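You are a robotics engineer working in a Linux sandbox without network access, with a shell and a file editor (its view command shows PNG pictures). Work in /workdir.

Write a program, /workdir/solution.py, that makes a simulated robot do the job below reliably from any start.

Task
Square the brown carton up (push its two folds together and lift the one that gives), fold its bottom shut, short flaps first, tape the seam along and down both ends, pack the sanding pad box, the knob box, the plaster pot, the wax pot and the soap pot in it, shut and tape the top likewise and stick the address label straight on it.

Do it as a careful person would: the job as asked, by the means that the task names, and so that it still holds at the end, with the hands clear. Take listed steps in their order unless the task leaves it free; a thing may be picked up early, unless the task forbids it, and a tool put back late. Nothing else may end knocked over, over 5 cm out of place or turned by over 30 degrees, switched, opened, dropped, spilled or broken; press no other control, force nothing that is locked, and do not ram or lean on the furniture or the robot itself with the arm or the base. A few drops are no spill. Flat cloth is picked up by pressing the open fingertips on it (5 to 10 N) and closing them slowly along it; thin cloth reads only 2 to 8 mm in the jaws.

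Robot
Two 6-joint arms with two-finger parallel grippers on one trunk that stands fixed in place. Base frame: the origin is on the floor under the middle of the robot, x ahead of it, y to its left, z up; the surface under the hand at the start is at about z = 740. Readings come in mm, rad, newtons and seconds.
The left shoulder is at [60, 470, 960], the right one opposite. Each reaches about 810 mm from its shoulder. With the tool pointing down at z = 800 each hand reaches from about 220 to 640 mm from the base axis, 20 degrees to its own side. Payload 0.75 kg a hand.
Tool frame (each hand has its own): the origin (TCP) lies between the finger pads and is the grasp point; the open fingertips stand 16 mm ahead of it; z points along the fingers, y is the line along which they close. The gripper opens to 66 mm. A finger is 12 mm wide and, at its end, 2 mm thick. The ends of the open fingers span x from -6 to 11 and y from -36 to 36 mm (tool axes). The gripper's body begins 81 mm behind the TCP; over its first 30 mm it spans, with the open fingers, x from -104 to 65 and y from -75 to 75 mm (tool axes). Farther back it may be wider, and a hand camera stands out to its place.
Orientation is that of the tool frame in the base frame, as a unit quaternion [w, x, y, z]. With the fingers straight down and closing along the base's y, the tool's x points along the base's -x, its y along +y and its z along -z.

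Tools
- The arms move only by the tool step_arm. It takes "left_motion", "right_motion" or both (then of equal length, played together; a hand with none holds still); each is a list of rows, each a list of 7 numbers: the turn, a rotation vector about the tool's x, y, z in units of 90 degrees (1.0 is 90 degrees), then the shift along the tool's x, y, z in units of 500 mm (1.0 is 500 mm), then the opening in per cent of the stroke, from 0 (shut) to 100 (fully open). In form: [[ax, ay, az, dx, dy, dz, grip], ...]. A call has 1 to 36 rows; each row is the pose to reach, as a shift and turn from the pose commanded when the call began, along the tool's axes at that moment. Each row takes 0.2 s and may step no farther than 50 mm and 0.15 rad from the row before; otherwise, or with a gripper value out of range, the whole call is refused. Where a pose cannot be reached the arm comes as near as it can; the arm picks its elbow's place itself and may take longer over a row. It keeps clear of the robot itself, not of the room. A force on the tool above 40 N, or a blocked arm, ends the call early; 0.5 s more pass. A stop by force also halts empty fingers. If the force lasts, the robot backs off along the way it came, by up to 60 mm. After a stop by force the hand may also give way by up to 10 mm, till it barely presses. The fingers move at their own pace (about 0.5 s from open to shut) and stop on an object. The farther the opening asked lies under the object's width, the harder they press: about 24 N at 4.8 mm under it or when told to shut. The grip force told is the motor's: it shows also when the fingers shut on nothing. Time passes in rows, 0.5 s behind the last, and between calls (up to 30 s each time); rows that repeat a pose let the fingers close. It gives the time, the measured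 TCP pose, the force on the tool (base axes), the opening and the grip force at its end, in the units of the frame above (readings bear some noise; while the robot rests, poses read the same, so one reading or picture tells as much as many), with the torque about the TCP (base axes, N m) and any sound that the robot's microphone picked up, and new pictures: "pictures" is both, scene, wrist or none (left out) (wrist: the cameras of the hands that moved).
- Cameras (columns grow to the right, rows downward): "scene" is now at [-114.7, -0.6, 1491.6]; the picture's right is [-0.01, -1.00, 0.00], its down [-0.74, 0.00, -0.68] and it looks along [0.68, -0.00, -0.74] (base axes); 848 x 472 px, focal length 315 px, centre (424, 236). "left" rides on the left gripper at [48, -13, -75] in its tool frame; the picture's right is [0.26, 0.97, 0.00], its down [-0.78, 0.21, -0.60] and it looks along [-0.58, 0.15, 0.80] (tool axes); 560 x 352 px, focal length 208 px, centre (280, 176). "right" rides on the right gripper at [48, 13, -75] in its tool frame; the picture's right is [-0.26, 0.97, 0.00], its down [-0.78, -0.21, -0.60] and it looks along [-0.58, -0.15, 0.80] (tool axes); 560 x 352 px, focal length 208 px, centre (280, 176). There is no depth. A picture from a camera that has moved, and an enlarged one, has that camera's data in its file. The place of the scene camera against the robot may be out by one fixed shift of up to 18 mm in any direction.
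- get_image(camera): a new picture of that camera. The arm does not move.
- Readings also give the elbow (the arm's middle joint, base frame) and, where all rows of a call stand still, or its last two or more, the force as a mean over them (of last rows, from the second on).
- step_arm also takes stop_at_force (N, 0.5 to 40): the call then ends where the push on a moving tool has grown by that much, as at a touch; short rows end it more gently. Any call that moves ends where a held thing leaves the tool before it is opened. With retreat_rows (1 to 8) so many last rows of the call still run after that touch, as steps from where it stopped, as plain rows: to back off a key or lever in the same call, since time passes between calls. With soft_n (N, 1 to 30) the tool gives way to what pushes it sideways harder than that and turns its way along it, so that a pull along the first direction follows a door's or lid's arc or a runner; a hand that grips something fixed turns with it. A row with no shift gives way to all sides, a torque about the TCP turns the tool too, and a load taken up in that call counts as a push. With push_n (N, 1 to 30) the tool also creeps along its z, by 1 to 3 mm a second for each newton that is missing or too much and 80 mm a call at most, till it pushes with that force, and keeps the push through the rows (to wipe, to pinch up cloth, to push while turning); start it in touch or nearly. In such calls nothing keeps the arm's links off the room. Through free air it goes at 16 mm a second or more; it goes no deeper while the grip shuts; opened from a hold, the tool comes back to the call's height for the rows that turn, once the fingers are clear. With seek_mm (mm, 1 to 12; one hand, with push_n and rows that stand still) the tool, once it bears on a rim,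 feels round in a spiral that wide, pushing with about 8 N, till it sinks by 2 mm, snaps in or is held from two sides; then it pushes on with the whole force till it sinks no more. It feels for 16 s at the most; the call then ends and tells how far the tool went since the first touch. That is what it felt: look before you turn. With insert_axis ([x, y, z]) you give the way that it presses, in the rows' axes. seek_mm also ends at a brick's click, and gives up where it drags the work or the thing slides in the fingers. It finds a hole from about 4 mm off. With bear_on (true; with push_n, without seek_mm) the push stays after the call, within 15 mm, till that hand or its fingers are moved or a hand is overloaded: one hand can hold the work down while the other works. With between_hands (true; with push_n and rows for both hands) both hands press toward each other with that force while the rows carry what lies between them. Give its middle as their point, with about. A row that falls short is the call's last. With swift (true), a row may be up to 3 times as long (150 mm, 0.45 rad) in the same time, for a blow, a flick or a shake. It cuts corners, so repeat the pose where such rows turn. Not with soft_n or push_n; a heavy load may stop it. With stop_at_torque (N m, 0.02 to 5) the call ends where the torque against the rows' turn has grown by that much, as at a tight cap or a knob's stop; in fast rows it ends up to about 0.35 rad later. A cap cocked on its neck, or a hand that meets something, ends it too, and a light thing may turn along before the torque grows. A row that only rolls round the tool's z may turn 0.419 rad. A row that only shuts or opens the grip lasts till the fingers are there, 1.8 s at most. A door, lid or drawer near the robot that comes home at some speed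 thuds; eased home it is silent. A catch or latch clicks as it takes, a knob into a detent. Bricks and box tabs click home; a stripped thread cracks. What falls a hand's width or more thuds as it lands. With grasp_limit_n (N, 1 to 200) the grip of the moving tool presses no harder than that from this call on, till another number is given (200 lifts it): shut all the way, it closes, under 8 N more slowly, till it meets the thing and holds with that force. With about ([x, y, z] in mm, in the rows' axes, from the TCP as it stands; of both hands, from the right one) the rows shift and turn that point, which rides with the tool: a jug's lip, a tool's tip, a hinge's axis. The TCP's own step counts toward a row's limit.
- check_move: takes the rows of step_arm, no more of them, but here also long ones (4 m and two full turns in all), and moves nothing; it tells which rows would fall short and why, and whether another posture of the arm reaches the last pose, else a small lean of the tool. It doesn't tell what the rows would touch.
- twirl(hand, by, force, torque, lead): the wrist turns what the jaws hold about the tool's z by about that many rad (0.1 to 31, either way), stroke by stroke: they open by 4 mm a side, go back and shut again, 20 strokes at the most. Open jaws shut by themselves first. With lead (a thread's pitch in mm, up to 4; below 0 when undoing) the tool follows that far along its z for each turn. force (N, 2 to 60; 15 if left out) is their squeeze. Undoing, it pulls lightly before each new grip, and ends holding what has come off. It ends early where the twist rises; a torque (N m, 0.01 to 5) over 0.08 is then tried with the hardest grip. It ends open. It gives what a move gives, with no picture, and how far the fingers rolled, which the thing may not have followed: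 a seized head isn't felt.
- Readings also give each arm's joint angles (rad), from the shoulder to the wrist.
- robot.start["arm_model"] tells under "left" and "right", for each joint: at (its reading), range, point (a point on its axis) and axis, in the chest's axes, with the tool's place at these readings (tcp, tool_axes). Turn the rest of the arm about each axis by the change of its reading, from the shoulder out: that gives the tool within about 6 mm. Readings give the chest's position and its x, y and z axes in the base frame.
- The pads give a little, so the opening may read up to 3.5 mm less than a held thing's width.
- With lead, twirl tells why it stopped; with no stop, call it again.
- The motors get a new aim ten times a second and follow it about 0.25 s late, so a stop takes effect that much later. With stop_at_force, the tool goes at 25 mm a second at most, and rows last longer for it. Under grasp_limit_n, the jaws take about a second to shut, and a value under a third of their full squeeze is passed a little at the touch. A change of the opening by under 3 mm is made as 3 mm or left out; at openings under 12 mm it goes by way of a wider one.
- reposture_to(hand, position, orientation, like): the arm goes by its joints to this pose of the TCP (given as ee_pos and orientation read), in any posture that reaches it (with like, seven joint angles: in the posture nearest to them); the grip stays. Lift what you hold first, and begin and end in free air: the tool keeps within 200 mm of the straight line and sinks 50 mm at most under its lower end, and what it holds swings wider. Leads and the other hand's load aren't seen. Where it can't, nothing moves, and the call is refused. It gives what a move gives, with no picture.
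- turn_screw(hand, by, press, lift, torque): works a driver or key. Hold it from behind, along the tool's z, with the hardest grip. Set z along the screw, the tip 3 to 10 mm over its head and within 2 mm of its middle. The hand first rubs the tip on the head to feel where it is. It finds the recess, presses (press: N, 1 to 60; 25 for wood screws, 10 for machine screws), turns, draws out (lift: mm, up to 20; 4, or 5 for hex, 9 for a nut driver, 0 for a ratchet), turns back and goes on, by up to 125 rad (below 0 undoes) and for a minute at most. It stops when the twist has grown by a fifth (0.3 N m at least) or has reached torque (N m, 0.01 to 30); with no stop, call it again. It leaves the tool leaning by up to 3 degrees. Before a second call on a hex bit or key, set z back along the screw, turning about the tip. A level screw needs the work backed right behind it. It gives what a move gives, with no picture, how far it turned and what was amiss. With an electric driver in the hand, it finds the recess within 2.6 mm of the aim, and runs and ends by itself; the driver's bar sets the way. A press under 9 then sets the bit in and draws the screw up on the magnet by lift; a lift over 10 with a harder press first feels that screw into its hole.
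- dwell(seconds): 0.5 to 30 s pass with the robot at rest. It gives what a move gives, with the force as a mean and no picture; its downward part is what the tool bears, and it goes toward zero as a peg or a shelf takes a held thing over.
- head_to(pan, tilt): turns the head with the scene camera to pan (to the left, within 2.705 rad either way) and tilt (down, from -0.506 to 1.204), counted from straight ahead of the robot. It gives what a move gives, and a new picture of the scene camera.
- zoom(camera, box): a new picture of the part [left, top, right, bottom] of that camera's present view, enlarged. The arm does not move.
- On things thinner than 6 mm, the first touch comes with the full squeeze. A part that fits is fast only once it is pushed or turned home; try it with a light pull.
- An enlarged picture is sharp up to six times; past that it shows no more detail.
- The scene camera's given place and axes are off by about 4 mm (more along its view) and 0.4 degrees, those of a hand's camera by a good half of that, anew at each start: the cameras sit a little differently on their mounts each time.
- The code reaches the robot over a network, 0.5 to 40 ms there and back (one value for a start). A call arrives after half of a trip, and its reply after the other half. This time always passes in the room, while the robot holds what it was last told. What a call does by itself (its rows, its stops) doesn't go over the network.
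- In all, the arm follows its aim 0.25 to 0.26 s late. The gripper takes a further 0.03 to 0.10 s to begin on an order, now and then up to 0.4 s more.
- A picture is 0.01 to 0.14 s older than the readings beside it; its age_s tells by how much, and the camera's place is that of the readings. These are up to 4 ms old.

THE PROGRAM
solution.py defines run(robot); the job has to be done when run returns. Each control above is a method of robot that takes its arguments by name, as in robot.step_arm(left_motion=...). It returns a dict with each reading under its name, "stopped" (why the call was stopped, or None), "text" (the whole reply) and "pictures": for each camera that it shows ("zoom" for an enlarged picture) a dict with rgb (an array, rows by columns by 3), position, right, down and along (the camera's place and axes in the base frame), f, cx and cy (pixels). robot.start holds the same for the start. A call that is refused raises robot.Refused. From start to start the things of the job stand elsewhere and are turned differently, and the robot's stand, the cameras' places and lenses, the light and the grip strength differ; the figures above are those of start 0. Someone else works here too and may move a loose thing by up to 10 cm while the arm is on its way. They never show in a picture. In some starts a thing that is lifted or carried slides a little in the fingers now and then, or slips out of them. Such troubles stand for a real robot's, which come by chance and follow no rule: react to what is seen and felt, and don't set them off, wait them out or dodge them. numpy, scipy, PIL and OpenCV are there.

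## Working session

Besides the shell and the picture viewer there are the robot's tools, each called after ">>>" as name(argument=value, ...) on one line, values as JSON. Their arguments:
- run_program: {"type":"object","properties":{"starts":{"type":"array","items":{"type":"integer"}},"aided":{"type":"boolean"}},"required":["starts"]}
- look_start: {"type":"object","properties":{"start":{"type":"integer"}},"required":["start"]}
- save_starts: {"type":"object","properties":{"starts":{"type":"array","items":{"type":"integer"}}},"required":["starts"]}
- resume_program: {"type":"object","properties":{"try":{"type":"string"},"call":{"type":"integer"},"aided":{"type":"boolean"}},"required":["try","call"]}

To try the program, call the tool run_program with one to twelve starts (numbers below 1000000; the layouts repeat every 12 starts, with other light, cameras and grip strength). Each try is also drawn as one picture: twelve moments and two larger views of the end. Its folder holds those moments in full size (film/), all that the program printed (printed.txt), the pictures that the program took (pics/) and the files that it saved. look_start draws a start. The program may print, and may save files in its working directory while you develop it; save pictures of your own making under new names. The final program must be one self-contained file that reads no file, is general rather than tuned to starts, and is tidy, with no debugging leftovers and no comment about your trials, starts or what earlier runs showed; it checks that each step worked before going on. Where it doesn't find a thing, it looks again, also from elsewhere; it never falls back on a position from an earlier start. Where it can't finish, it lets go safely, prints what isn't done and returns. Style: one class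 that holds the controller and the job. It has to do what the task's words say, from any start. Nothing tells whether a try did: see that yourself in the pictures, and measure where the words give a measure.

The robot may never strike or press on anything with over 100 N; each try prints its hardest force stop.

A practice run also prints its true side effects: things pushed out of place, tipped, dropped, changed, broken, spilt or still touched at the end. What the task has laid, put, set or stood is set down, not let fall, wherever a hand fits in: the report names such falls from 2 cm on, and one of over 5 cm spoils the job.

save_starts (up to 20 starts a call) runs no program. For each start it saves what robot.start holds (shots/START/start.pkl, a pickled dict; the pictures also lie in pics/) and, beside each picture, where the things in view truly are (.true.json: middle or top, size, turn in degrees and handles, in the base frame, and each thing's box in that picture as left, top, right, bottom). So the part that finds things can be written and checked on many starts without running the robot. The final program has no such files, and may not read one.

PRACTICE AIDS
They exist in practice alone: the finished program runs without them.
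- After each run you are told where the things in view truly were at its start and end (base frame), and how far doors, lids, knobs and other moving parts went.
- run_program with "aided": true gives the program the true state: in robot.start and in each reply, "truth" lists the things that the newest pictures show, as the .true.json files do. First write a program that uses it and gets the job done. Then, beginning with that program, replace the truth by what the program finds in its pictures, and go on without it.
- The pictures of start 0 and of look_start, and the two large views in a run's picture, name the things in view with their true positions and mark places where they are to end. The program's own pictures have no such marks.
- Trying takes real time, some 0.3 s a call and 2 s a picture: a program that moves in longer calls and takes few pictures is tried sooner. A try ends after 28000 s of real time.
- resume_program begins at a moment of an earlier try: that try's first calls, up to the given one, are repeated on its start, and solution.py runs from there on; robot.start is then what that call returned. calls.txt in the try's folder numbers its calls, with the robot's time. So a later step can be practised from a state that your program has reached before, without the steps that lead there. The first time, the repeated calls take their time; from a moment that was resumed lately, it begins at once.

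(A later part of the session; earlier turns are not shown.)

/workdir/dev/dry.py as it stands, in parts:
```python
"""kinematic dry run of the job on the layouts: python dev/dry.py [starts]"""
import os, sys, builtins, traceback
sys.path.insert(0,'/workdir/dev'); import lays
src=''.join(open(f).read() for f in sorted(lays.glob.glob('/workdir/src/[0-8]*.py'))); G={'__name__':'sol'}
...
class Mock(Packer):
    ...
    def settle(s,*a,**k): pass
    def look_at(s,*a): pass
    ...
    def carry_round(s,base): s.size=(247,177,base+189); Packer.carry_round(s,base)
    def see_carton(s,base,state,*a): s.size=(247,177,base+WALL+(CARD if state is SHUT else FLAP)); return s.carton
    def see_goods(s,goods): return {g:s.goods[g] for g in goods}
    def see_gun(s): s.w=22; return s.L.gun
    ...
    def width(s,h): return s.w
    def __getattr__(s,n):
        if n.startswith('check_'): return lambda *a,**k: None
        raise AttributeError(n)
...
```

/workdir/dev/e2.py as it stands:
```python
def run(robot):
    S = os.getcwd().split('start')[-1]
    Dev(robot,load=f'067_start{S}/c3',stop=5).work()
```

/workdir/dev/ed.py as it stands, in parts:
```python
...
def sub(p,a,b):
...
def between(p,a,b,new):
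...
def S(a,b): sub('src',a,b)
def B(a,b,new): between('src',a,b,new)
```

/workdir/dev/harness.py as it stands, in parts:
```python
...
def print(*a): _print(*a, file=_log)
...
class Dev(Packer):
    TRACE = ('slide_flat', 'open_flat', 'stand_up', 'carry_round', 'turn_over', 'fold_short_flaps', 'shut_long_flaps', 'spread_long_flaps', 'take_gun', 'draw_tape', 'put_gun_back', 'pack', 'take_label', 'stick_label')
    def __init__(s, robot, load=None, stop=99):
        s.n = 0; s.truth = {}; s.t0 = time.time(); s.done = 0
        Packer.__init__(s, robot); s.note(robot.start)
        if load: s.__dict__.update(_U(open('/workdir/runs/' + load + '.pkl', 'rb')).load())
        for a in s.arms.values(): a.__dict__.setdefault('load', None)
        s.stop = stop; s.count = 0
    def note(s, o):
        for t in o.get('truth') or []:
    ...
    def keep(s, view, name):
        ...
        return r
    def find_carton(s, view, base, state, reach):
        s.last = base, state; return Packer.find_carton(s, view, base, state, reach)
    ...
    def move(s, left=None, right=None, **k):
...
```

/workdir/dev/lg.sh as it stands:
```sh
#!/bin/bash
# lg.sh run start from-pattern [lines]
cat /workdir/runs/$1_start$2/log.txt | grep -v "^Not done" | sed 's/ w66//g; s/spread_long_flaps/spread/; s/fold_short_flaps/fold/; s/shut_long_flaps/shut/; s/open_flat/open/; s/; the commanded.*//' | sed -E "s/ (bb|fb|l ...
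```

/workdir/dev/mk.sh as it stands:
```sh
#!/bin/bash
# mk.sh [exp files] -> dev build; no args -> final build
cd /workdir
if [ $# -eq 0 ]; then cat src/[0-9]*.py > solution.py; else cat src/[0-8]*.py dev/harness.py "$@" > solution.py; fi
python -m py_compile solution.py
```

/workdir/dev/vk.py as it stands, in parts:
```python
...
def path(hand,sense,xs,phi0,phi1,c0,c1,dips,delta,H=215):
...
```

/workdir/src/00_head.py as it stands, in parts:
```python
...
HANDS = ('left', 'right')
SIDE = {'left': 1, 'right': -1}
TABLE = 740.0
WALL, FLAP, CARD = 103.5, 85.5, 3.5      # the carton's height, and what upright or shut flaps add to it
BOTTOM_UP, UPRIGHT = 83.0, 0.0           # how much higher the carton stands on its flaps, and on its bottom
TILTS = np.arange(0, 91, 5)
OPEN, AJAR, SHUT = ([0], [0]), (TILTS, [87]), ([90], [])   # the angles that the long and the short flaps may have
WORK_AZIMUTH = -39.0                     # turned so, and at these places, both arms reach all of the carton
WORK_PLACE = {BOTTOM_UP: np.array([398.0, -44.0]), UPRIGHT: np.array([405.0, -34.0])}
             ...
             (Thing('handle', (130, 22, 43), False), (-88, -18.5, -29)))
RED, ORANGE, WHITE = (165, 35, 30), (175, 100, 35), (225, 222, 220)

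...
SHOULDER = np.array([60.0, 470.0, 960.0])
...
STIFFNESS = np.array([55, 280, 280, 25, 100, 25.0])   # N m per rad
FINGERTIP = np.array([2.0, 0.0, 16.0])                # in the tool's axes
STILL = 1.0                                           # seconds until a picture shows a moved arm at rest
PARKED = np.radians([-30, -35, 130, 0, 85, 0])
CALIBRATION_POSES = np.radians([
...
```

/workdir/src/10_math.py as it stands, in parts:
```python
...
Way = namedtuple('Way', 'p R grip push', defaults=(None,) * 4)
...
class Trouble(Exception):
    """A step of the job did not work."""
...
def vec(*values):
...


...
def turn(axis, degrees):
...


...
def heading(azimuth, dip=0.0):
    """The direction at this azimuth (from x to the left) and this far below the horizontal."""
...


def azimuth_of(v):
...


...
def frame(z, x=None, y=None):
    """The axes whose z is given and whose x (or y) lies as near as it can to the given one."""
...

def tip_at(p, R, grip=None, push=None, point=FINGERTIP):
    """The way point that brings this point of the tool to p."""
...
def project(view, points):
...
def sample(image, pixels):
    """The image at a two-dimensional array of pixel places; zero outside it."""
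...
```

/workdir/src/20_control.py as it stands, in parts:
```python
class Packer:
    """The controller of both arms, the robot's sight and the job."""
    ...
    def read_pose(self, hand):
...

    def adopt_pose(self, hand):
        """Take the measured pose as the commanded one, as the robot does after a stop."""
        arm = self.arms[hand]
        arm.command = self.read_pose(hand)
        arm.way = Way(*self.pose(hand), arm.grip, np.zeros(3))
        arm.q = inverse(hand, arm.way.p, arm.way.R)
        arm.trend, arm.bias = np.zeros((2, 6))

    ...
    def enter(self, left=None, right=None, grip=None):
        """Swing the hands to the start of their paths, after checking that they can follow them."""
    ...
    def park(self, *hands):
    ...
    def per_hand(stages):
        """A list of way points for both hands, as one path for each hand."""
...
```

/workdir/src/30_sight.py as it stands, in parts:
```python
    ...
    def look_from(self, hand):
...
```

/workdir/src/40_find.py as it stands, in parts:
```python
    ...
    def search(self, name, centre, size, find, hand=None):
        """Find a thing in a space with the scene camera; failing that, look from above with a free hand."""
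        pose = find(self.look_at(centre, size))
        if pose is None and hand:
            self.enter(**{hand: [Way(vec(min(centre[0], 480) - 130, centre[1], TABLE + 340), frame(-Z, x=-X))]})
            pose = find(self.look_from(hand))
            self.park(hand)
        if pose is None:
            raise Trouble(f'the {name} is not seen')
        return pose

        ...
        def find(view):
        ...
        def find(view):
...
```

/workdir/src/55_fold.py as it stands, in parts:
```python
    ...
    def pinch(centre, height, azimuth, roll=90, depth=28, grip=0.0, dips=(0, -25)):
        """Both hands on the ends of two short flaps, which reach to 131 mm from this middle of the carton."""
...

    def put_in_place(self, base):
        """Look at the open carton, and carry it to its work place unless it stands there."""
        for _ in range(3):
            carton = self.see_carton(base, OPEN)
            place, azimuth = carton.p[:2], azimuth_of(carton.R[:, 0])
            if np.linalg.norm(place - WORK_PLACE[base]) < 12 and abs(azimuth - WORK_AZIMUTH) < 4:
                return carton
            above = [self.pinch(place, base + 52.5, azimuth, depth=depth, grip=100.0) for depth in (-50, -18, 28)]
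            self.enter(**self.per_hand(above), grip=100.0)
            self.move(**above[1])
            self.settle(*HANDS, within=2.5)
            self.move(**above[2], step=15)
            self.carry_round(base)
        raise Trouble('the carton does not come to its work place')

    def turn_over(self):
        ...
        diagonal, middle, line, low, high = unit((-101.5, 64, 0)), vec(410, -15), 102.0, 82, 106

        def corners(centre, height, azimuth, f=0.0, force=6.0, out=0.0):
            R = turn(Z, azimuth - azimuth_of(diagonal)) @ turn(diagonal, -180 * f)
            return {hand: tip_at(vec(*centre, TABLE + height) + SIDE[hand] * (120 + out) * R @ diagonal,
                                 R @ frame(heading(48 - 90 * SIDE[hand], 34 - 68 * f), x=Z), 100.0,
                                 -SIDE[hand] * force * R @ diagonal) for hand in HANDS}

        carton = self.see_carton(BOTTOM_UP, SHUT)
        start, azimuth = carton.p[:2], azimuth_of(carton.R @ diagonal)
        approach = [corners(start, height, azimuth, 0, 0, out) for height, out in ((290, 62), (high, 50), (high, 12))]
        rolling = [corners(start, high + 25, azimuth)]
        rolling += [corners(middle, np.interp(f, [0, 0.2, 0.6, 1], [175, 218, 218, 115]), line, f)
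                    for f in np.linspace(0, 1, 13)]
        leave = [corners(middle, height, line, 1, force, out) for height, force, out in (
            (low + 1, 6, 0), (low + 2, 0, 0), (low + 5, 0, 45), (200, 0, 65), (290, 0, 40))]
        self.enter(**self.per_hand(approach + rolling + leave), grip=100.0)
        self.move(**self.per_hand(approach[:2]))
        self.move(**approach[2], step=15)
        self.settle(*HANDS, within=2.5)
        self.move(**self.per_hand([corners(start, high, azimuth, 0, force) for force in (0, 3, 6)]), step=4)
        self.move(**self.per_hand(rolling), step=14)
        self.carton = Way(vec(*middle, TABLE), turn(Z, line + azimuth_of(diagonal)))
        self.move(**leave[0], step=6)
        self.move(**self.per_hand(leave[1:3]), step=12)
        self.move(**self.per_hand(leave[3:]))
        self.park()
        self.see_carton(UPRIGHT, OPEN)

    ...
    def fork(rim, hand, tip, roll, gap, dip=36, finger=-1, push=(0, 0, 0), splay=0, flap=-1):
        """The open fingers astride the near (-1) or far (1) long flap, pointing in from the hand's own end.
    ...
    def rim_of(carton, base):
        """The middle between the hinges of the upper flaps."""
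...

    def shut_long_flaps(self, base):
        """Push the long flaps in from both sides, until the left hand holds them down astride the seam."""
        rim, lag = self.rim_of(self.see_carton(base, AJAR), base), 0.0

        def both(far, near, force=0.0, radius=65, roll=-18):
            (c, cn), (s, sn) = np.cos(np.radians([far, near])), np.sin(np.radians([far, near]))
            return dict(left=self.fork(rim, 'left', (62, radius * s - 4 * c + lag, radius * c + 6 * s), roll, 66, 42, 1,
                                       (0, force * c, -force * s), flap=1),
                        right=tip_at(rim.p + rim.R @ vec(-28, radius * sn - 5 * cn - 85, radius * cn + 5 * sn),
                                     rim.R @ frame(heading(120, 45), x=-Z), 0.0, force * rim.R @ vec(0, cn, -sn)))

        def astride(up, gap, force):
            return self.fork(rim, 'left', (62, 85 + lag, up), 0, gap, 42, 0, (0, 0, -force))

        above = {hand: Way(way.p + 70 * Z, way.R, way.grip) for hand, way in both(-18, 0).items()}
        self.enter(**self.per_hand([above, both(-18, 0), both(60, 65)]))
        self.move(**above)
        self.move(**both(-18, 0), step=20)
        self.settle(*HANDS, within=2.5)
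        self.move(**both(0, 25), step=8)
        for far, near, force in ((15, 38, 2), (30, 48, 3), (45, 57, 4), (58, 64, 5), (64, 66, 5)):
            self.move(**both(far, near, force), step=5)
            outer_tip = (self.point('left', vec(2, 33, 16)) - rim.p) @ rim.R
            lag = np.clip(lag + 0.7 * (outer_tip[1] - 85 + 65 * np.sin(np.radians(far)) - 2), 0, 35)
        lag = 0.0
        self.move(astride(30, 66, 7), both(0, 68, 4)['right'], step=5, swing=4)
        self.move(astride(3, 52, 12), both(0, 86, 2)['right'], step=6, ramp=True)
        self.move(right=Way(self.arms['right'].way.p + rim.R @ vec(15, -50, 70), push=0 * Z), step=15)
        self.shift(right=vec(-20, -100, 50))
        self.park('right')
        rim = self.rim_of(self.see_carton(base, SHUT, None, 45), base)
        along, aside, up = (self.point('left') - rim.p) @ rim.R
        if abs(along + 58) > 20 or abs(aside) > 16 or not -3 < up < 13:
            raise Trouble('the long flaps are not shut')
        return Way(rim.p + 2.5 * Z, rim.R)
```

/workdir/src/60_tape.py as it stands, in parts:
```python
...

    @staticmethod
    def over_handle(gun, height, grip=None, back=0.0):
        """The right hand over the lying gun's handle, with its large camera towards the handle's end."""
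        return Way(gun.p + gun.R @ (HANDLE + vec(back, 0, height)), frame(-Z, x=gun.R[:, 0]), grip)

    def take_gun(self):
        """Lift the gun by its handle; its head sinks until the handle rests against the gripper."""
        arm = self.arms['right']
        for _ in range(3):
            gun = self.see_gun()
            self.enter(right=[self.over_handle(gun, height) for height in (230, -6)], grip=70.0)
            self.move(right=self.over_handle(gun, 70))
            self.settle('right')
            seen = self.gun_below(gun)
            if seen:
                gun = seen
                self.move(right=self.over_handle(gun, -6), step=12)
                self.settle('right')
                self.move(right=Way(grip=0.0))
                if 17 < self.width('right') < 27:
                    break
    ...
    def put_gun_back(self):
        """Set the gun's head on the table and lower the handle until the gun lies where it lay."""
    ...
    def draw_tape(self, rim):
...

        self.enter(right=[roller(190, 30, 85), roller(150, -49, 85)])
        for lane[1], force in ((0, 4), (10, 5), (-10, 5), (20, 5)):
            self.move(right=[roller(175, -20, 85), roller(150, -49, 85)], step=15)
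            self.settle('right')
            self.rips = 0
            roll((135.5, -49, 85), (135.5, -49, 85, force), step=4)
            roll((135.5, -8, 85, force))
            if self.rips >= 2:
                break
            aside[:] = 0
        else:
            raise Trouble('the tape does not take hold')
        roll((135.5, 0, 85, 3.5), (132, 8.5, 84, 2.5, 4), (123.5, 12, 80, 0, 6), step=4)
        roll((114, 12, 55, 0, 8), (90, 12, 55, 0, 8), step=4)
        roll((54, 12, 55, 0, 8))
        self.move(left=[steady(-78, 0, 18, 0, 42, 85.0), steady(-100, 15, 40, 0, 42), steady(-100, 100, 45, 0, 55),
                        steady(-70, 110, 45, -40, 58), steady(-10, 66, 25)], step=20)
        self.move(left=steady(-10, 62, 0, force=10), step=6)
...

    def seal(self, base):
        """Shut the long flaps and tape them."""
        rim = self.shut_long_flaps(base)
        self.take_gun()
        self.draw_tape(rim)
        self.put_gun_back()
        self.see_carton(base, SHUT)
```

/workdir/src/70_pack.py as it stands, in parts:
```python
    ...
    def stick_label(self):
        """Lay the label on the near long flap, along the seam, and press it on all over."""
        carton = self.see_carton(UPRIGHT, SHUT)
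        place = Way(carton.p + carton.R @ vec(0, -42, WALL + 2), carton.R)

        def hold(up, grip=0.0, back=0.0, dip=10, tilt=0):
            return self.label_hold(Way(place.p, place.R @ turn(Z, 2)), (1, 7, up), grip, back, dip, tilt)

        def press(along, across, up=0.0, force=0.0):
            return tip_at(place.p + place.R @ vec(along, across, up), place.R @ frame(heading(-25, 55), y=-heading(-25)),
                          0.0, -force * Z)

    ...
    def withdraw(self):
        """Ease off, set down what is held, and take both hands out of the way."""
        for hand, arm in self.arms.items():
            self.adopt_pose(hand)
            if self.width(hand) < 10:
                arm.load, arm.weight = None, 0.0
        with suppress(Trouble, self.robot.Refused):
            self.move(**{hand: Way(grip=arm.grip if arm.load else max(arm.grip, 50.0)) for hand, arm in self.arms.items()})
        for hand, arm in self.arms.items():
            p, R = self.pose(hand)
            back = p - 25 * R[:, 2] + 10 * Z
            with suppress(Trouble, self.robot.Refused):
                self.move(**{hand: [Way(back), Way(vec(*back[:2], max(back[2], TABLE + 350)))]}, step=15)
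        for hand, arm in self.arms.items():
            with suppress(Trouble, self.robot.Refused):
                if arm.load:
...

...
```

View /tmp/m.png

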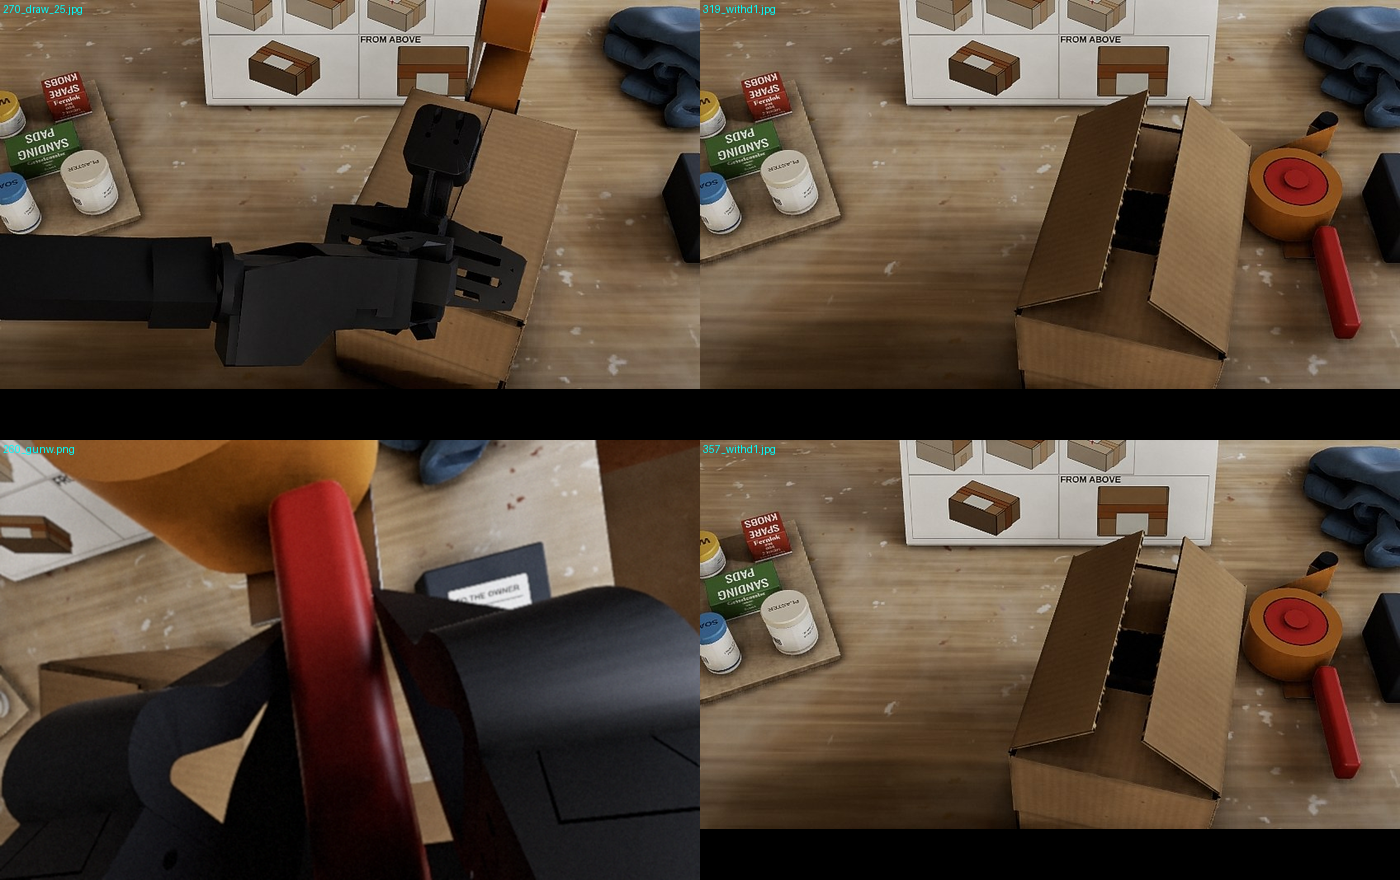

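View /workdir/runs/065_start7/film.png

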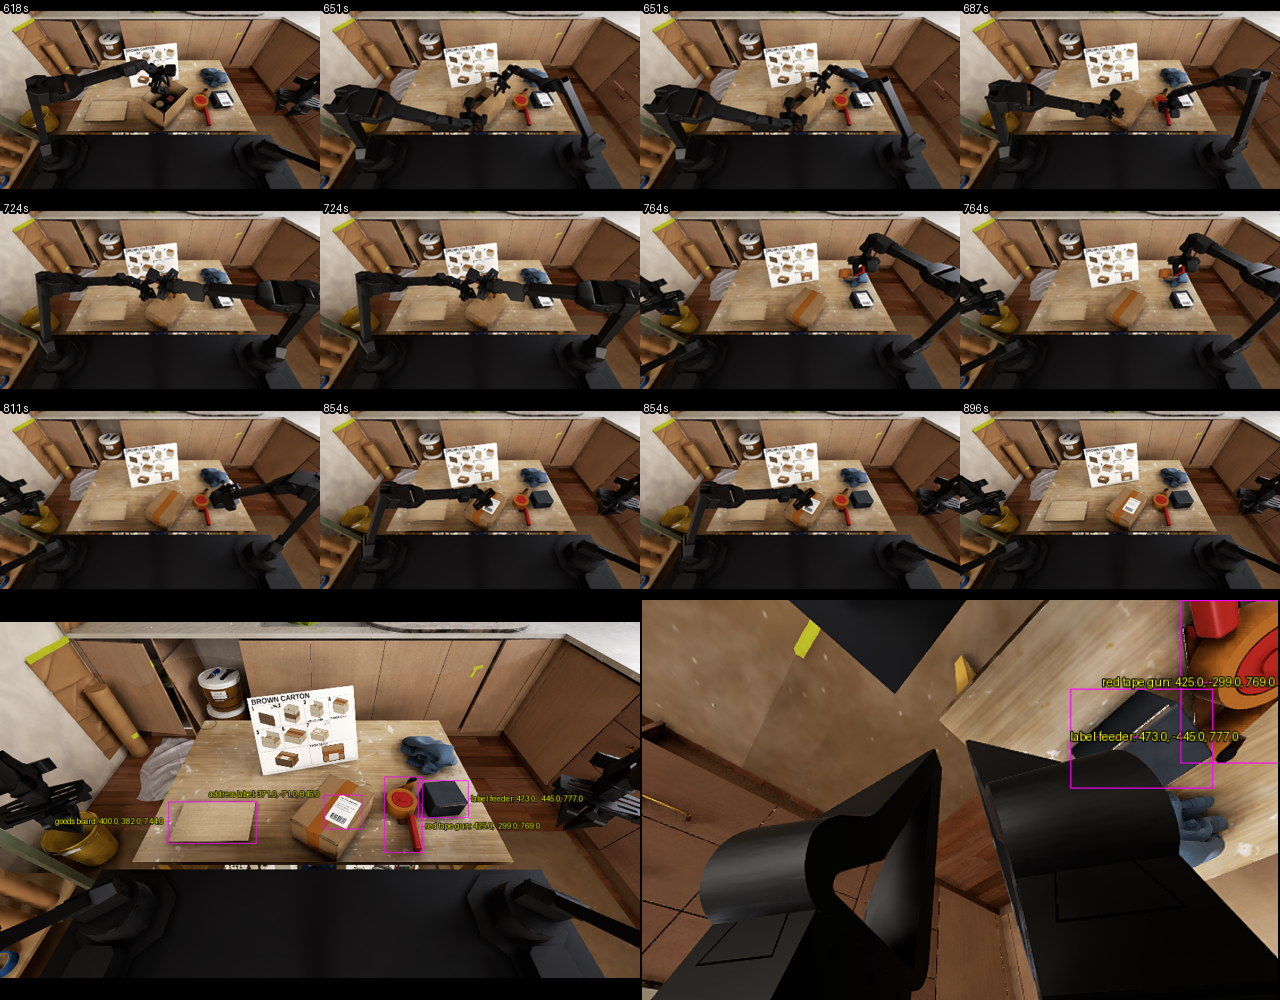

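```bash
cd /workdir
cat > /tmp/p4.py <<'EOF'
import sys; sys.path.insert(0,'/workdir/dev')
from ed import *
# --- bookkeeping
S('''    def adopt_pose(self, hand):
        """Take the measured pose as the commanded one, as the robot does after a stop."""
        arm = self.arms[hand]
        arm.command = self.read_pose(hand)
''','''    def adopt_pose(self, hand, stopped=True):
        """Go on from the measured pose; after a stop the robot, too, takes it as the commanded one."""
        arm = self.arms[hand]
        if stopped:
            arm.command = self.read_pose(hand)
''')
S('''            self.adopt_pose(hand)
            if self.width(hand) < 10:''','''            self.adopt_pose(hand, stopped=False)
            if self.width(hand) < 10:''')
# --- looking with a hand
S('''    @staticmethod
    def texture(view, ground):''','''    def look_towards(self, hand, target, azimuth, dip, distance):
        """A picture that a hand takes in this direction, with the target clear of the fingers."""
        R = frame(heading(azimuth, dip + 12), x=-Z)
        self.enter(**{hand: [tip_at(target - distance * heading(azimuth, dip), R, point=HAND_CAMERA)]}, grip=100.0)
        view = self.look_from(hand)
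        self.park(hand)
        return view

    @staticmethod
    def texture(view, ground):''')
S('''FINGERTIP = np.array([2.0, 0.0, 16.0])                # in the tool's axes
''','''FINGERTIP = np.array([2.0, 0.0, 16.0])                # in the tool's axes
HAND_CAMERA = np.array([48.0, 0.0, -75.0])
''')
S('''            self.enter(**{hand: [Way(vec(min(centre[0], 480) - 130, centre[1], TABLE + 340), frame(-Z, x=-X))]})
            pose = find(self.look_from(hand))
            self.park(hand)
''','''            pose = find(self.look_towards(hand, centre, azimuth_of(centre - SHOULDER * vec(1, SIDE[hand], 1)), 55, 300))
''')
S("failing that, look from above with a free hand","failing that, look with a free hand")
# --- placing
B('''    def put_in_place(self, base):''','''        carton = self.see_carton(BOTTOM_UP, SHUT)''','''    def lift_into_place(self, base):
        """Take the open carton by its short flaps and carry it to its work place."""
        above = [self.pinch(self.carton.p[:2], base + 52.5, azimuth_of(self.carton.R[:, 0]), depth=depth, grip=100.0)
                 for depth in (-50, -18, 28)]
        self.enter(**self.per_hand(above), grip=100.0)
        self.move(**above[1])
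        self.settle(*HANDS, within=2.5)
        self.move(**above[2], step=15)
        self.carry_round(base)

    @staticmethod
    def corners(carton, height, force=0.0, out=0.0, dip=34, top=-Z):
        """The open fingers round two opposite upright edges of the carton; top is where the tools' x points."""
        diagonal = carton.R @ DIAGONAL
        return {hand: tip_at(carton.p + height * Z + SIDE[hand] * (120 + out) * diagonal,
                             carton.R @ frame(heading(48 - 90 * SIDE[hand], dip), x=top), 100.0,
                             -SIDE[hand] * force * diagonal) for hand in HANDS}

    def slide_into_place(self, base):
        """Take two corners of the carton in the open fingers and slide it to its work place."""
        start, goal = self.carton, Way(vec(*WORK_PLACE[base], TABLE), turn(Z, WORK_AZIMUTH))
        height = max(82, base + 40)
        approach = [self.corners(start, up, 0, out) for up, out in ((290, 62), (height, 50), (height, 12))]
        leave = [self.corners(goal, up, 0, out) for up, out in ((height, 0), (height + 4, 45), (290, 62))]
        self.enter(**self.per_hand(approach + leave), grip=100.0)
        self.move(**self.per_hand(approach[:2]))
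        self.move(**approach[2], step=15)
        self.settle(*HANDS, within=2.5)
        self.move(**self.per_hand([self.corners(start, height, force) for force in (0, 4)]), step=4)
        self.move(**self.corners(goal, height, 4), step=8, swing=3)
        self.carton = goal
        self.move(**self.per_hand(leave[:2]), step=12)
        self.move(**leave[2])
        self.park()

    def put_in_place(self, base, state=OPEN):
        """Look at the carton, and bring it to its work place unless it stands there."""
        leeway, bring = (12, self.lift_into_place) if state is OPEN else (24, self.slide_into_place)
        for _ in range(3):
            carton = self.see_carton(base, state)
            off, askew = carton.p[:2] - WORK_PLACE[base], azimuth_of(carton.R[:, 0]) - WORK_AZIMUTH
            if np.linalg.norm(off) < leeway and abs(askew) < leeway / 3:
                return carton
            bring(base)
        raise Trouble('the carton does not come to its work place')

    def turn_over(self):
        """Take two opposite corners of the carton in the open fingers and roll it over about that diagonal."""
        middle, low, high = Way(vec(410, -15, TABLE), turn(Z, 102 - azimuth_of(DIAGONAL))), 82, 106

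        def corners(carton, height, f=0.0, force=6.0, out=0.0):
            return self.corners(Way(carton.p, carton.R @ turn(DIAGONAL, -180 * f)), height, force, out, 34 - 68 * f, Z)

''')
B('''        carton = self.see_carton(BOTTOM_UP, SHUT)''','''        self.move(**leave[0], step=6)''','''        start = self.put_in_place(BOTTOM_UP, SHUT)
        approach = [corners(start, height, 0, 0, out) for height, out in ((290, 62), (high, 50), (high, 12))]
        rolling = [corners(start, high + 25)]
        rolling += [corners(middle, np.interp(f, [0, 0.2, 0.6, 1], [175, 218, 218, 115]), f)
                    for f in np.linspace(0, 1, 13)]
        leave = [corners(middle, height, 1, force, out) for height, force, out in (
            (low + 1, 6, 0), (low + 2, 0, 0), (low + 5, 0, 45), (200, 0, 65), (290, 0, 40))]
        self.enter(**self.per_hand(approach + rolling + leave), grip=100.0)
        self.move(**self.per_hand(approach[:2]))
        self.move(**approach[2], step=15)
        self.settle(*HANDS, within=2.5)
        self.move(**self.per_hand([corners(start, high, 0, force) for force in (0, 3, 6)]), step=4)
        self.move(**self.per_hand(rolling), step=14)
        self.carton = Way(middle.p, middle.R @ turn(Z, 2 * azimuth_of(DIAGONAL)))
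''')
S('''TILTS = np.arange(0, 91, 5)
''','''DIAGONAL = np.array([-0.846, 0.533, 0.0])   # towards its far left corner
TILTS = np.arange(0, 91, 5)
''')
# --- long flaps
B('''    def shut_long_flaps(self, base):''','''        self.move(right=Way(self.arms['right'].way.p + rim.R @ vec(15, -50, 70)''','''    def shut_long_flaps(self, base):
        """Hold the near flap down, push the far one after it, and keep both down with the left hand."""
        rim = self.rim_of(self.put_in_place(base, AJAR), base)

        def near(angle, force=0.0):
            out, down = heading(90, angle - 90), heading(90, angle)
            return tip_at(rim.p + rim.R @ (vec(-28, -85, 0) + 62 * out - 5 * down),
                          rim.R @ frame(heading(120, 45), x=-Z), 0.0, force * rim.R @ down)

        def far(angle, force=0.0, lag=0.0):
            out, down = heading(90, angle - 90), heading(90, angle)
            return self.fork(rim, 'left', (62, lag, 0) + 65 * out - 5 * down, -18, 66, 42, 1, force * down, flap=1)

        def astride(up, gap, force):
            return self.fork(rim, 'left', (62, 85, up), 0, gap, 42, 0, (0, 0, -force))

        above = [way._replace(p=way.p + 70 * Z) for way in (far(-18), near(0))]
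        self.enter([above[0], far(-18), far(66)], [above[1], near(0), near(90)])
        self.move(*above)
        self.move(far(-18), near(0), step=20)
        self.settle(*HANDS, within=2.5)
        self.move(far(-4), [near(*stage) for stage in ((25, 0), (45, 3), (60, 5), (75, 6), (90, 9))], step=6)
        lag = 0.0
        for angle, force in ((15, 3), (30, 3), (45, 4), (58, 5), (66, 5)):
            self.move(left=far(angle, force, lag), step=5)
            lag = np.clip(lag + 0.7 * (self.pose('left')[0] - far(angle).p) @ rim.R[:, 1], 0, 30)
        self.move(left=astride(30, 66, 7), step=5, swing=4)
        self.move(astride(3, 52, 12), near(90, 4), step=6, ramp=True)
''')
# --- tape
S("""            if self.rips >= 2:
                break
            aside[:] = 0""","""            if self.rips:
                break
            aside[:] = 0""")
S('''        self.put_gun_back()
        self.see_carton(base, SHUT)
''','''        self.put_gun_back()
        self.check_tape(base)
''')
S('''    def seal(self, base):''','''    @staticmethod
    def tape_seen(view, carton, track):
        """For each point of a line on the carton, whether it is more orange than the card on both sides."""
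        points = np.array(track)[:, None] + np.outer((-48, -40, -10, -5, 5, 10, 40, 48), Y)
        colours = sample(cv2.blur(view.rgb, (3, 3)), project(view, carton.p + points @ carton.R.T)) + 10.0
        orange = np.log(colours[..., 0] / colours[..., 2])
        return np.median(orange[:, 2:6], 1) - np.median(orange[:, [0, 1, 6, 7]], 1) > 0.15

    def check_tape(self, base):
        """See that the tape lies along the whole seam and down both ends."""
        carton, top = self.see_carton(base, SHUT), base + WALL + 2
        ends = [[(along, 0, top - depth) for depth in range(8, 30, 4)] for along in (-123.5, 123.5)]
        seam = [(along, 0, top) for along in range(-114, 115, 6)]
        near = self.look_at(carton.p + top * Z, (290, 290, 120))
        behind = self.look_towards('right', carton.p + carton.R @ ends[1][3], azimuth_of(carton.R[:, 0]) + 140, 35, 160)
        for part, view, track in (('seam', near, seam), ('left end', near, ends[0]), ('right end', behind, ends[1])):
            if self.tape_seen(view, carton, track).mean() < 0.8:
                raise Trouble(f'tape is missing on the {part}')

    def seal(self, base):''')
S("RED, ORANGE, WHITE = (165, 35, 30), (175, 100, 35), (225, 222, 220)","RED, WHITE = (165, 35, 30), (225, 222, 220)")
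S("""        carton = self.see_carton(UPRIGHT, SHUT)
        place =""","""        carton = self.put_in_place(UPRIGHT, SHUT)
        place =""")
sub('dev/harness.py',"""    def find_carton(s,""","""    def tape_seen(s, view, carton, track):
        T = np.array(track); k = 'S' if len(T) > 9 else 'L' if T[0, 0] < 0 else 'R'
        if k != 'S': s.keep(view, f'{s.n:03}_tape{k}'); T = T[:1] + np.outer(np.arange(6, -60, -4), Z)
        print('      tape', k, ''.join('#' if b else '.' for b in Packer.tape_seen(view, carton, T))); return Packer.tape_seen(view, carton, track)
    def find_carton(s,""")
sub('dev/harness.py',"'carry_round', 'turn_over',","'carry_round', 'slide_into_place', 'turn_over',")
sub('dev/dry.py',"    def see_goods(s,goods)","""    def tape_seen(s,*a): return np.ones(1)
    def see_goods(s,goods)""")
between('dev/dry.py',"    def __getattr__(s,n):","ALL={}","")
EOF
python /tmp/p4.py && python dev/dry.py 0 3 | grep -v "stand_up\|stick_label.*deck"
```

```text
0    goal [420.  96.] -87 t 750 calls 277
3    goal [436. 116.] -90 t 743 calls 277
bottom shut_long_flaps:1090 HANDS 0:14 3:14
bottom shut_long_flaps:1092 HANDS 0:15 3:15
bottom draw_tape:1196 HANDS 0:13 3:13
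ad box pack:1301 left soap pot 0:-0 3:-1
he top shut_long_flaps:1090 HANDS 0:14 3:14
he top shut_long_flaps:1092 HANDS 0:15 3:15
he top draw_tape:1181 right leaflet swing 0:10 3:14
he top draw_tape:1196 HANDS 0:13 3:13
```

```bash
cd /workdir && sed -i 's/stop=5/stop=6/' dev/e2.py && dev/mk.sh dev/e2.py
```

```text
(no output)
```

>>> resume_program(try="067_start18", call=142, aided=true)

```text
start 18: the program ran to its end; ended at 614 s after 301 calls; force stops 0; side effects: none; picture: runs/069_start18/film.png
truly, at the start (base frame, mm): brown carton middle [435.0, 80.0, 742.0], turned -90.0 degrees; sanding pad box middle [567.0, 392.0, 766.0], turned 114.0 degrees; brown carton inside top [390.0, 80.0, 828.0], turned -90.0 degrees; knob box middle [665.0, 388.0, 769.0], turned 114.0 degrees; plaster pot middle [502.0, 317.0, 780.0], turned 114.0 degrees; wax pot middle [630.0, 466.0, 769.0], turned 114.0 degrees; soap pot middle [467.0, 396.0, 783.0], turned 114.0 degrees; address label middle [439.0, -445.0, 815.0], turned -90.0 degrees; brown carton back bottom flap middle [341.0, -90.0, 752.0], turned to 0.0 degrees (shut 90.0, open 0.0); brown carton back wall middle [435.0, -90.0, 752.0], turned to 178.0 degrees (shut 90.0, open 0.0); brown carton front bottom flap middle [341.0, 80.0, 742.0], turned to 0.0 degrees (shut 90.0, open 0.0); brown carton left bottom flap middle [345.0, 115.0, 749.0], turned to 0.0 degrees (shut 90.0, open 0.0); brown carton left wall middle [435.0, 115.0, 749.0], turned to 2.0 degrees (shut 90.0, open 0.0); brown carton back top flap middle [529.0, -90.0, 752.0], turned to 0.0 degrees (shut 90.0, open 0.0); brown carton front top flap middle [529.0, 80.0, 742.0], turned to 0.0 degrees (shut 90.0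, open 0.0); brown carton left top flap middle [525.0, 115.0, 749.0], turned to 0.0 degrees (shut 90.0, open 0.0)
truly, at the end (base frame, mm): brown carton middle [489.0, -43.0, 792.0], turned -111.0 degrees; sanding pad box middle [567.0, 392.0, 766.0], turned 114.0 degrees; knob box middle [665.0, 388.0, 769.0], turned 114.0 degrees; plaster pot middle [502.0, 317.0, 780.0], turned 114.0 degrees; wax pot middle [630.0, 466.0, 769.0], turned 114.0 degrees; soap pot middle [467.0, 396.0, 783.0], turned 114.0 degrees; address label middle [439.0, -445.0, 815.0], turned -90.0 degrees; label feeder middle [465.0, -445.0, 777.0], turned -90.0 degrees; red tape gun middle [466.0, -306.0, 769.0], turned -3.0 degrees
truly, parts that move: brown carton back bottom flap turns from 90 (shut) to 0 (open) degrees: 0 at the start, -6.3 to 90.3 on the way, 90.2 at the end; brown carton back wall turns from 90 (shut) to 0 (open) degrees: 178 at the start, 89.1 to 178 on the way, 90.8 at the end; brown carton front bottom flap turns from 90 (shut) to 0 (open) degrees: 0 at the start, -6.7 to 90.3 on the way, 90.2 at the end; brown carton left bottom flap turns from 90 (shut) to 0 (open) degrees: 0 at the start, -0.7 to 107.2 on the way, 89.8 at the end; brown carton left wall turns from 90 (shut) to 0 (open) degrees: 2 at the start, 2 to 90.9 on the way, 89.2 at the end; brown carton back top flap turns from 90 (shut) to 0 (open) degrees: 0 at the start, -2.4 to 1.7 on the way, -0.6 at the end; brown carton front top flap turns from 90 (shut) to 0 (open) degrees: 0 at the start, -2.3 to 1.5 on the way, 1.2 at the end; brown carton left top flap turns from 90 (shut) to 0 (open) degrees: 0 at the start, -0.1 to 0 on the way, -0.1 at the end
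```

```bash
cd /workdir; W=200 dev/lg.sh 069 18 'step 5' 90 | grep -v "take_gun\|put_gun"; cat runs/069_start18/printed.txt | tail
```

```text
== step 5 shut and tape the bottom
[174] see carton (388,-47)-38.2 0.43  | true (394,-43)-37.0 [90 90 85 80]
[176] shut:18 | l(-50,81,327) e(3,1,3)0d F(-3,6,-1) w65 | r(-31,-91,320) e(-4,1,2)0d F(-1,-1,1) w0 || (340,-111,876)-37/90 bb-1.4 fb30 ft-0.9 lb88 lw88 rb82
[178] shut:19 | l(-48,79,261) e(3,-1,7)1d F(1,-1,4) w65 | r(-32,-90,252) e(-3,3,4)1d F(0,0,3) w0 || (340,-111,876)-37/90 bb-1.4 fb30 ft-0.9 lb88 lw88 rb82
[183] shut:21 | l(-52,66,255) e(1,3,-3)0d F(-2,7,-2) | r(-27,-25,194) e(-0,-2,3)1d F(-4,-5,16) w0 || (343,-107,876)-37/90 bb3.8 ft-1.7 lw88
[185] shut:24 | l(-51,56,253) e(9,11,-4)2d F(1,13,-0) || (343,-107,876)-37/90 bb15 ft-1.9 lw88
[187] shut:24 | l(-49,33,246) e(12,12,-6)2d F(2,14,0) || (343,-107,876)-37/90 bb39 ft-1.9 lw88
[189] shut:24 | l(-60,-20,236) e(-17,-8,-7)2d F(-2,4,1) w65 || (344,-106,876)-37/90 bb26 ft-2.1 lw88
[191] shut:24 | l(-58,-15,225) e(-15,-8,-7)2d F(0,-1,2) w65 || (344,-106,876)-37/90 bb26 ft-2.2 lw88
[193] shut:24 | l(-57,-15,217) e(-12,-5,-7)1d F(1,-1,3) w65 || (344,-106,876)-37/90 bb26 ft-2.3 lw88
[195] shut:26 | l(-64,-6,202) e(-8,-1,-14)2d F(3,-8,-0) w65 || (344,-106,876)-37/90 bb26 ft-2.3 lw88
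[197] shut:27 | l(-57,-7,193) e(-4,-5,3)2d F(0,-0,13) w52 | r(-27,-23,194) e(1,-1,3)1d F(-1,-0,10) w0 || (345,-105,876)-37/90 bb26 lw88
[199] shut:28 | r(-14,-73,262) e(-1,1,1)0d F(4,4,0) w0 || (341,-111,876)-37/90 bb26 ft1.3 lw88
[201] shut:29 | r(33,-163,316) e(0,0,5)1d F(4,4,1) w0 || (341,-111,876)-37/90 bb26 ft1.3 lw88
[204] see carton (391,-41)-36.5 0.46  | true (394,-42)-37.0 
[205] see tape gun (453,-301)-1.0 0.63  | true (454,-300)0.0 
      check [-1.3 -0.7] 0.81
[228] draw_tape:21 | r(145,-3,129) e(-2,2,-11)1d F(9,6,-3) w22 || (341,-111,876)-37/90 bb26 lw88 ROL(140,-1,127)
[232] draw_tape:24 | r(120,5,141) e(-6,8,1)2d F(12,4,-2) w23 || (340,-111,876)-37/90 bb26 lw88 ROL(138,9,135)
[234] draw_tape:25 | r(117,1,177) e(-7,10,-4)2d F(4,-1,-8) w23 || (341,-110,876)-36/90 bb26 lw88 ROL(138,4,171)
[236] draw_tape:21 | r(147,12,141) e(-1,3,1)0d F(10,6,-2) w22 || (341,-110,876)-36/90 bb26 lw88 ROL(144,15,135)
[239] draw_tape:24 | r(116,16,140) e(-8,10,0)2d F(11,3,-3) w24 || (341,-110,876)-36/90 bb26 lw88 ROL(137,19,132)
[241] draw_tape:25 | r(112,10,176) e(-10,12,-5)3d F(6,-2,-8) w24 || (341,-110,876)-36/90 bb26 lw88 ROL(137,12,168)
[243] draw_tape:21 | r(151,-10,139) e(1,-2,-0)0d F(9,4,-2) w22 || (341,-110,876)-36/90 bb26 lw88 ROL(152,-10,131)
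[248] draw_tape:24 | r(117,-4,140) e(-8,12,0)2d F(11,2,-4) w23 || (341,-110,876)-36/90 bb26 lw88 ROL(136,-6,130)
[250] draw_tape:25 | r(112,-8,178) e(-11,14,-3)2d F(6,-2,-9) w23 || (341,-110,876)-36/90 bb26 lw88 ROL(136,-11,168)
[252] draw_tape:21 | r(147,21,137) e(-1,4,-3)1d F(11,7,-1) w22 || (341,-110,876)-36/90 bb26 lw88 ROL(148,20,126)
[256] draw_tape:24 | r(117,26,141) e(-8,11,1)2d F(10,2,-4) w23 || (341,-110,876)-36/90 bb26 lw88 ROL(138,25,128)
[258] draw_tape:25 | r(114,19,183) e(-12,11,2)2d F(0,-6,-9) w23 || (341,-110,876)-36/90 bb26 lw88 ROL(137,18,170)
Trying to shut and tape the bottom: the tape does not take hold.
[259] withdraw:0 | l(-56,-10,193) e(-2,-4,4)2d F(-2,1,16) w52 | r(114,19,183) e(-12,11,2)2d F(0,-6,-9) w23 || (341,-110,876)-36/90 bb26 lw88
   [262] MOVED brown carton (341,-110,876) -36.0 -> (339,-97,876) -37.0 90
[280] withdraw:1 | l(-502,370,253) e(-2,-1,-5)1d F(2,-0,0) w52 | r(158,-518,256) e(-1,5,-2)1d F(2,-2,2) w46 || (337,-95,876)-37/90 
[282] see carton (395,-26)-36.5 0.49  | true (389,-26)-37.0 [45 30 90 90]
[284] shut:18 | l(-54,81,318) e(-1,3,-5)1d F(1,-1,0) | r(-31,-93,316) e(-4,-1,-2)1d F(-2,-3,-2) w0 || (337,-95,876)-37/90 bb26 fb52 lb88 lw89 rb87
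[286] shut:19 | l(-50,78,260) e(-0,-1,6)1d F(0,-1,4) | r(-31,-91,247) e(-3,1,-1)0d F(0,1,2) w0 || (338,-95,876)-37/90 bb28 fb51 lb88 lw89 rb87
[290] shut:21 | l(-54,67,245) e(1,4,-13)2d F(-3,5,-0) | r(-27,-23,195) e(1,-1,4)1d F(-1,-1,13) w0 || (352,-85,876)-35/90 bb27 ft-2.2 lw89
[292] shut:24 | l(-57,44,241) e(-3,5,-16)2d F(-2,8,-0) || (352,-85,876)-35/90 bb33 ft-2.2 lw89
[294] shut:24 | l(-54,32,237) e(3,8,-15)2d F(0,9,2) || (352,-85,876)-35/90 bb46 ft-2.1 lw89
[296] shut:24 | l(-55,7,232) e(-2,3,-11)2d F(-0,8,3) || (352,-85,876)-35/90 bb64 ft-2.0 lw89
[298] shut:24 | l(-57,-6,220) e(-7,-0,-12)1d F(1,1,5) || (352,-85,876)-35/90 bb76 ft-2.0 lw89
[300] shut:24 | l(-56,-7,213) e(-6,1,-12)1d F(2,0,7) || (352,-85,876)-35/90 bb81 ft-2.0 lw89
[302] shut:26 | l(-63,2,201) e(-3,4,-14)2d F(2,-4,4) || (352,-85,876)-35/90 bb83 ft-2.0 lw89
[304] shut:27 | l(-58,-2,194) e(-1,-1,5)1d F(0,-2,21) w52 | r(-27,-23,194) e(1,-1,3)1d F(1,-2,8) w0 || (352,-84,876)-35/90 lw89
[306] shut:28 | r(-12,-72,263) e(1,0,2)0d F(4,4,-1) w0 || (349,-89,876)-35/90 ft1.2 lw89
[308] shut:29 | r(29,-166,314) e(-1,0,3)1d F(4,3,1) w0 || (349,-89,876)-35/90 ft1.2 lw89
[311] see carton (397,-18)-34.5 0.53  | true (399,-18)-35.0 
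[312] see tape gun (461,-304)-2.7 0.63  | true (463,-303)-2.0 
      check [-1.3 -0.7] 0.79
[335] draw_tape:21 | r(145,-4,129) e(-1,2,-11)2d F(11,6,-2) w22 || (349,-89,876)-35/90 lw89 ROL(141,5,126)
[340] draw_tape:24 | r(121,3,137) e(-7,7,-2)1d F(10,2,-3) w23 || (349,-89,876)-35/90 lw89 ROL(136,10,131)
   [342] !! heard: rip, rip
[342] draw_tape:25 | r(118,3,184) e(-9,8,3)2d F(-3,-8,-10) w23 || (349,-89,876)-35/90 lw89 ROL(136,9,177)
[344] draw_tape:31 | r(130,-11,187) e(4,-4,-14)2d F(10,7,-0) w22 || (349,-89,876)-35/90 lw89 ROL(136,-4,181)
   [346] !! heard: rip
[346] draw_tape:32 | r(110,-7,192) e(13,-14,-10)2d F(1,-9,-4) w23 || (349,-89,876)-35/90 lw89 ROL(126,0,195)
   [348] !! heard: rip
[348] draw_tape:33 | r(56,6,196) e(1,-1,-4)1d F(-2,-8,-0) w23 || (349,-89,876)-35/90 lw89 ROL(73,13,200)
[350] draw_tape:34 | l(-14,66,201) e(-3,3,-12)2d F(-6,2,-1) w0 || (349,-89,876)-35/90 bt1.2 lw89
[352] draw_tape:36 | l(-13,63,194) e(-2,2,5)1d F(-4,7,24) w0 || (347,-93,876)-35/90 bt-2.1 lw89
   [354] !! heard: rip, rip
[354] draw_tape:37 | r(-30,2,196) e(-1,0,-5)1d F(-1,-8,-2) w23 || (346,-94,876)-35/90 bt-2.3 lw89 ROL(-13,8,199)
   [356] !! heard: rip, rip
[356] draw_tape:38 | r(-104,-0,194) e(-0,0,-8)1d F(1,-12,-1) w23 || (346,-94,876)-35/90 bt-2.4 lw89 ROL(-88,4,199)
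   [358] !! heard: rip
[358] draw_tape:39 | r(-136,6,191) e(-2,3,-2)1d F(-1,-2,-4) w22 || (346,-94,876)-35/90 bt-2.4 lw89 ROL(-140,3,181)
[360] draw_tape:41 | r(-133,3,185) e(1,2,-1)2d F(1,1,-3) w22 || (346,-94,876)-35/90 bt-2.4 lw89 ROL(-137,-2,176)
[362] draw_tape:46 | r(-113,1,181) e(14,0,4)4d F(-4,18,-2) w24 || (347,-94,876)-34/90 bt-2.3 lw89 ROL(-136,-9,155)
   [364] !! heard: rip
[364] draw_tape:46 | r(-112,-1,166) e(15,-0,1)5d F(-4,19,-2) w24 || (347,-94,876)-34/90 bt-2.3 lw89 ROL(-136,-13,140)
[366] draw_tape:46 | r(-112,-0,163) e(15,-0,3)5d F(-5,18,-2) w24 || (347,-94,876)-34/90 bt-2.3 lw89 ROL(-137,-13,135)
[368] draw_tape:46 | r(-112,0,159) e(15,-0,6)5d F(-4,14,-2) w24 || (347,-94,876)-34/90 bt-2.3 lw89 ROL(-138,-13,130)
[370] draw_tape:46 | r(-112,1,147) e(16,0,5)4d F(-5,15,-3) w24 || (347,-95,876)-34/90 bt-2.3 lw89 ROL(-135,-11,118)
[372] draw_tape:46 | r(-111,1,140) e(17,1,4)4d F(-5,15,-3) w24 || (347,-95,876)-34/90 bt-2.3 lw89 ROL(-137,-12,112)
```

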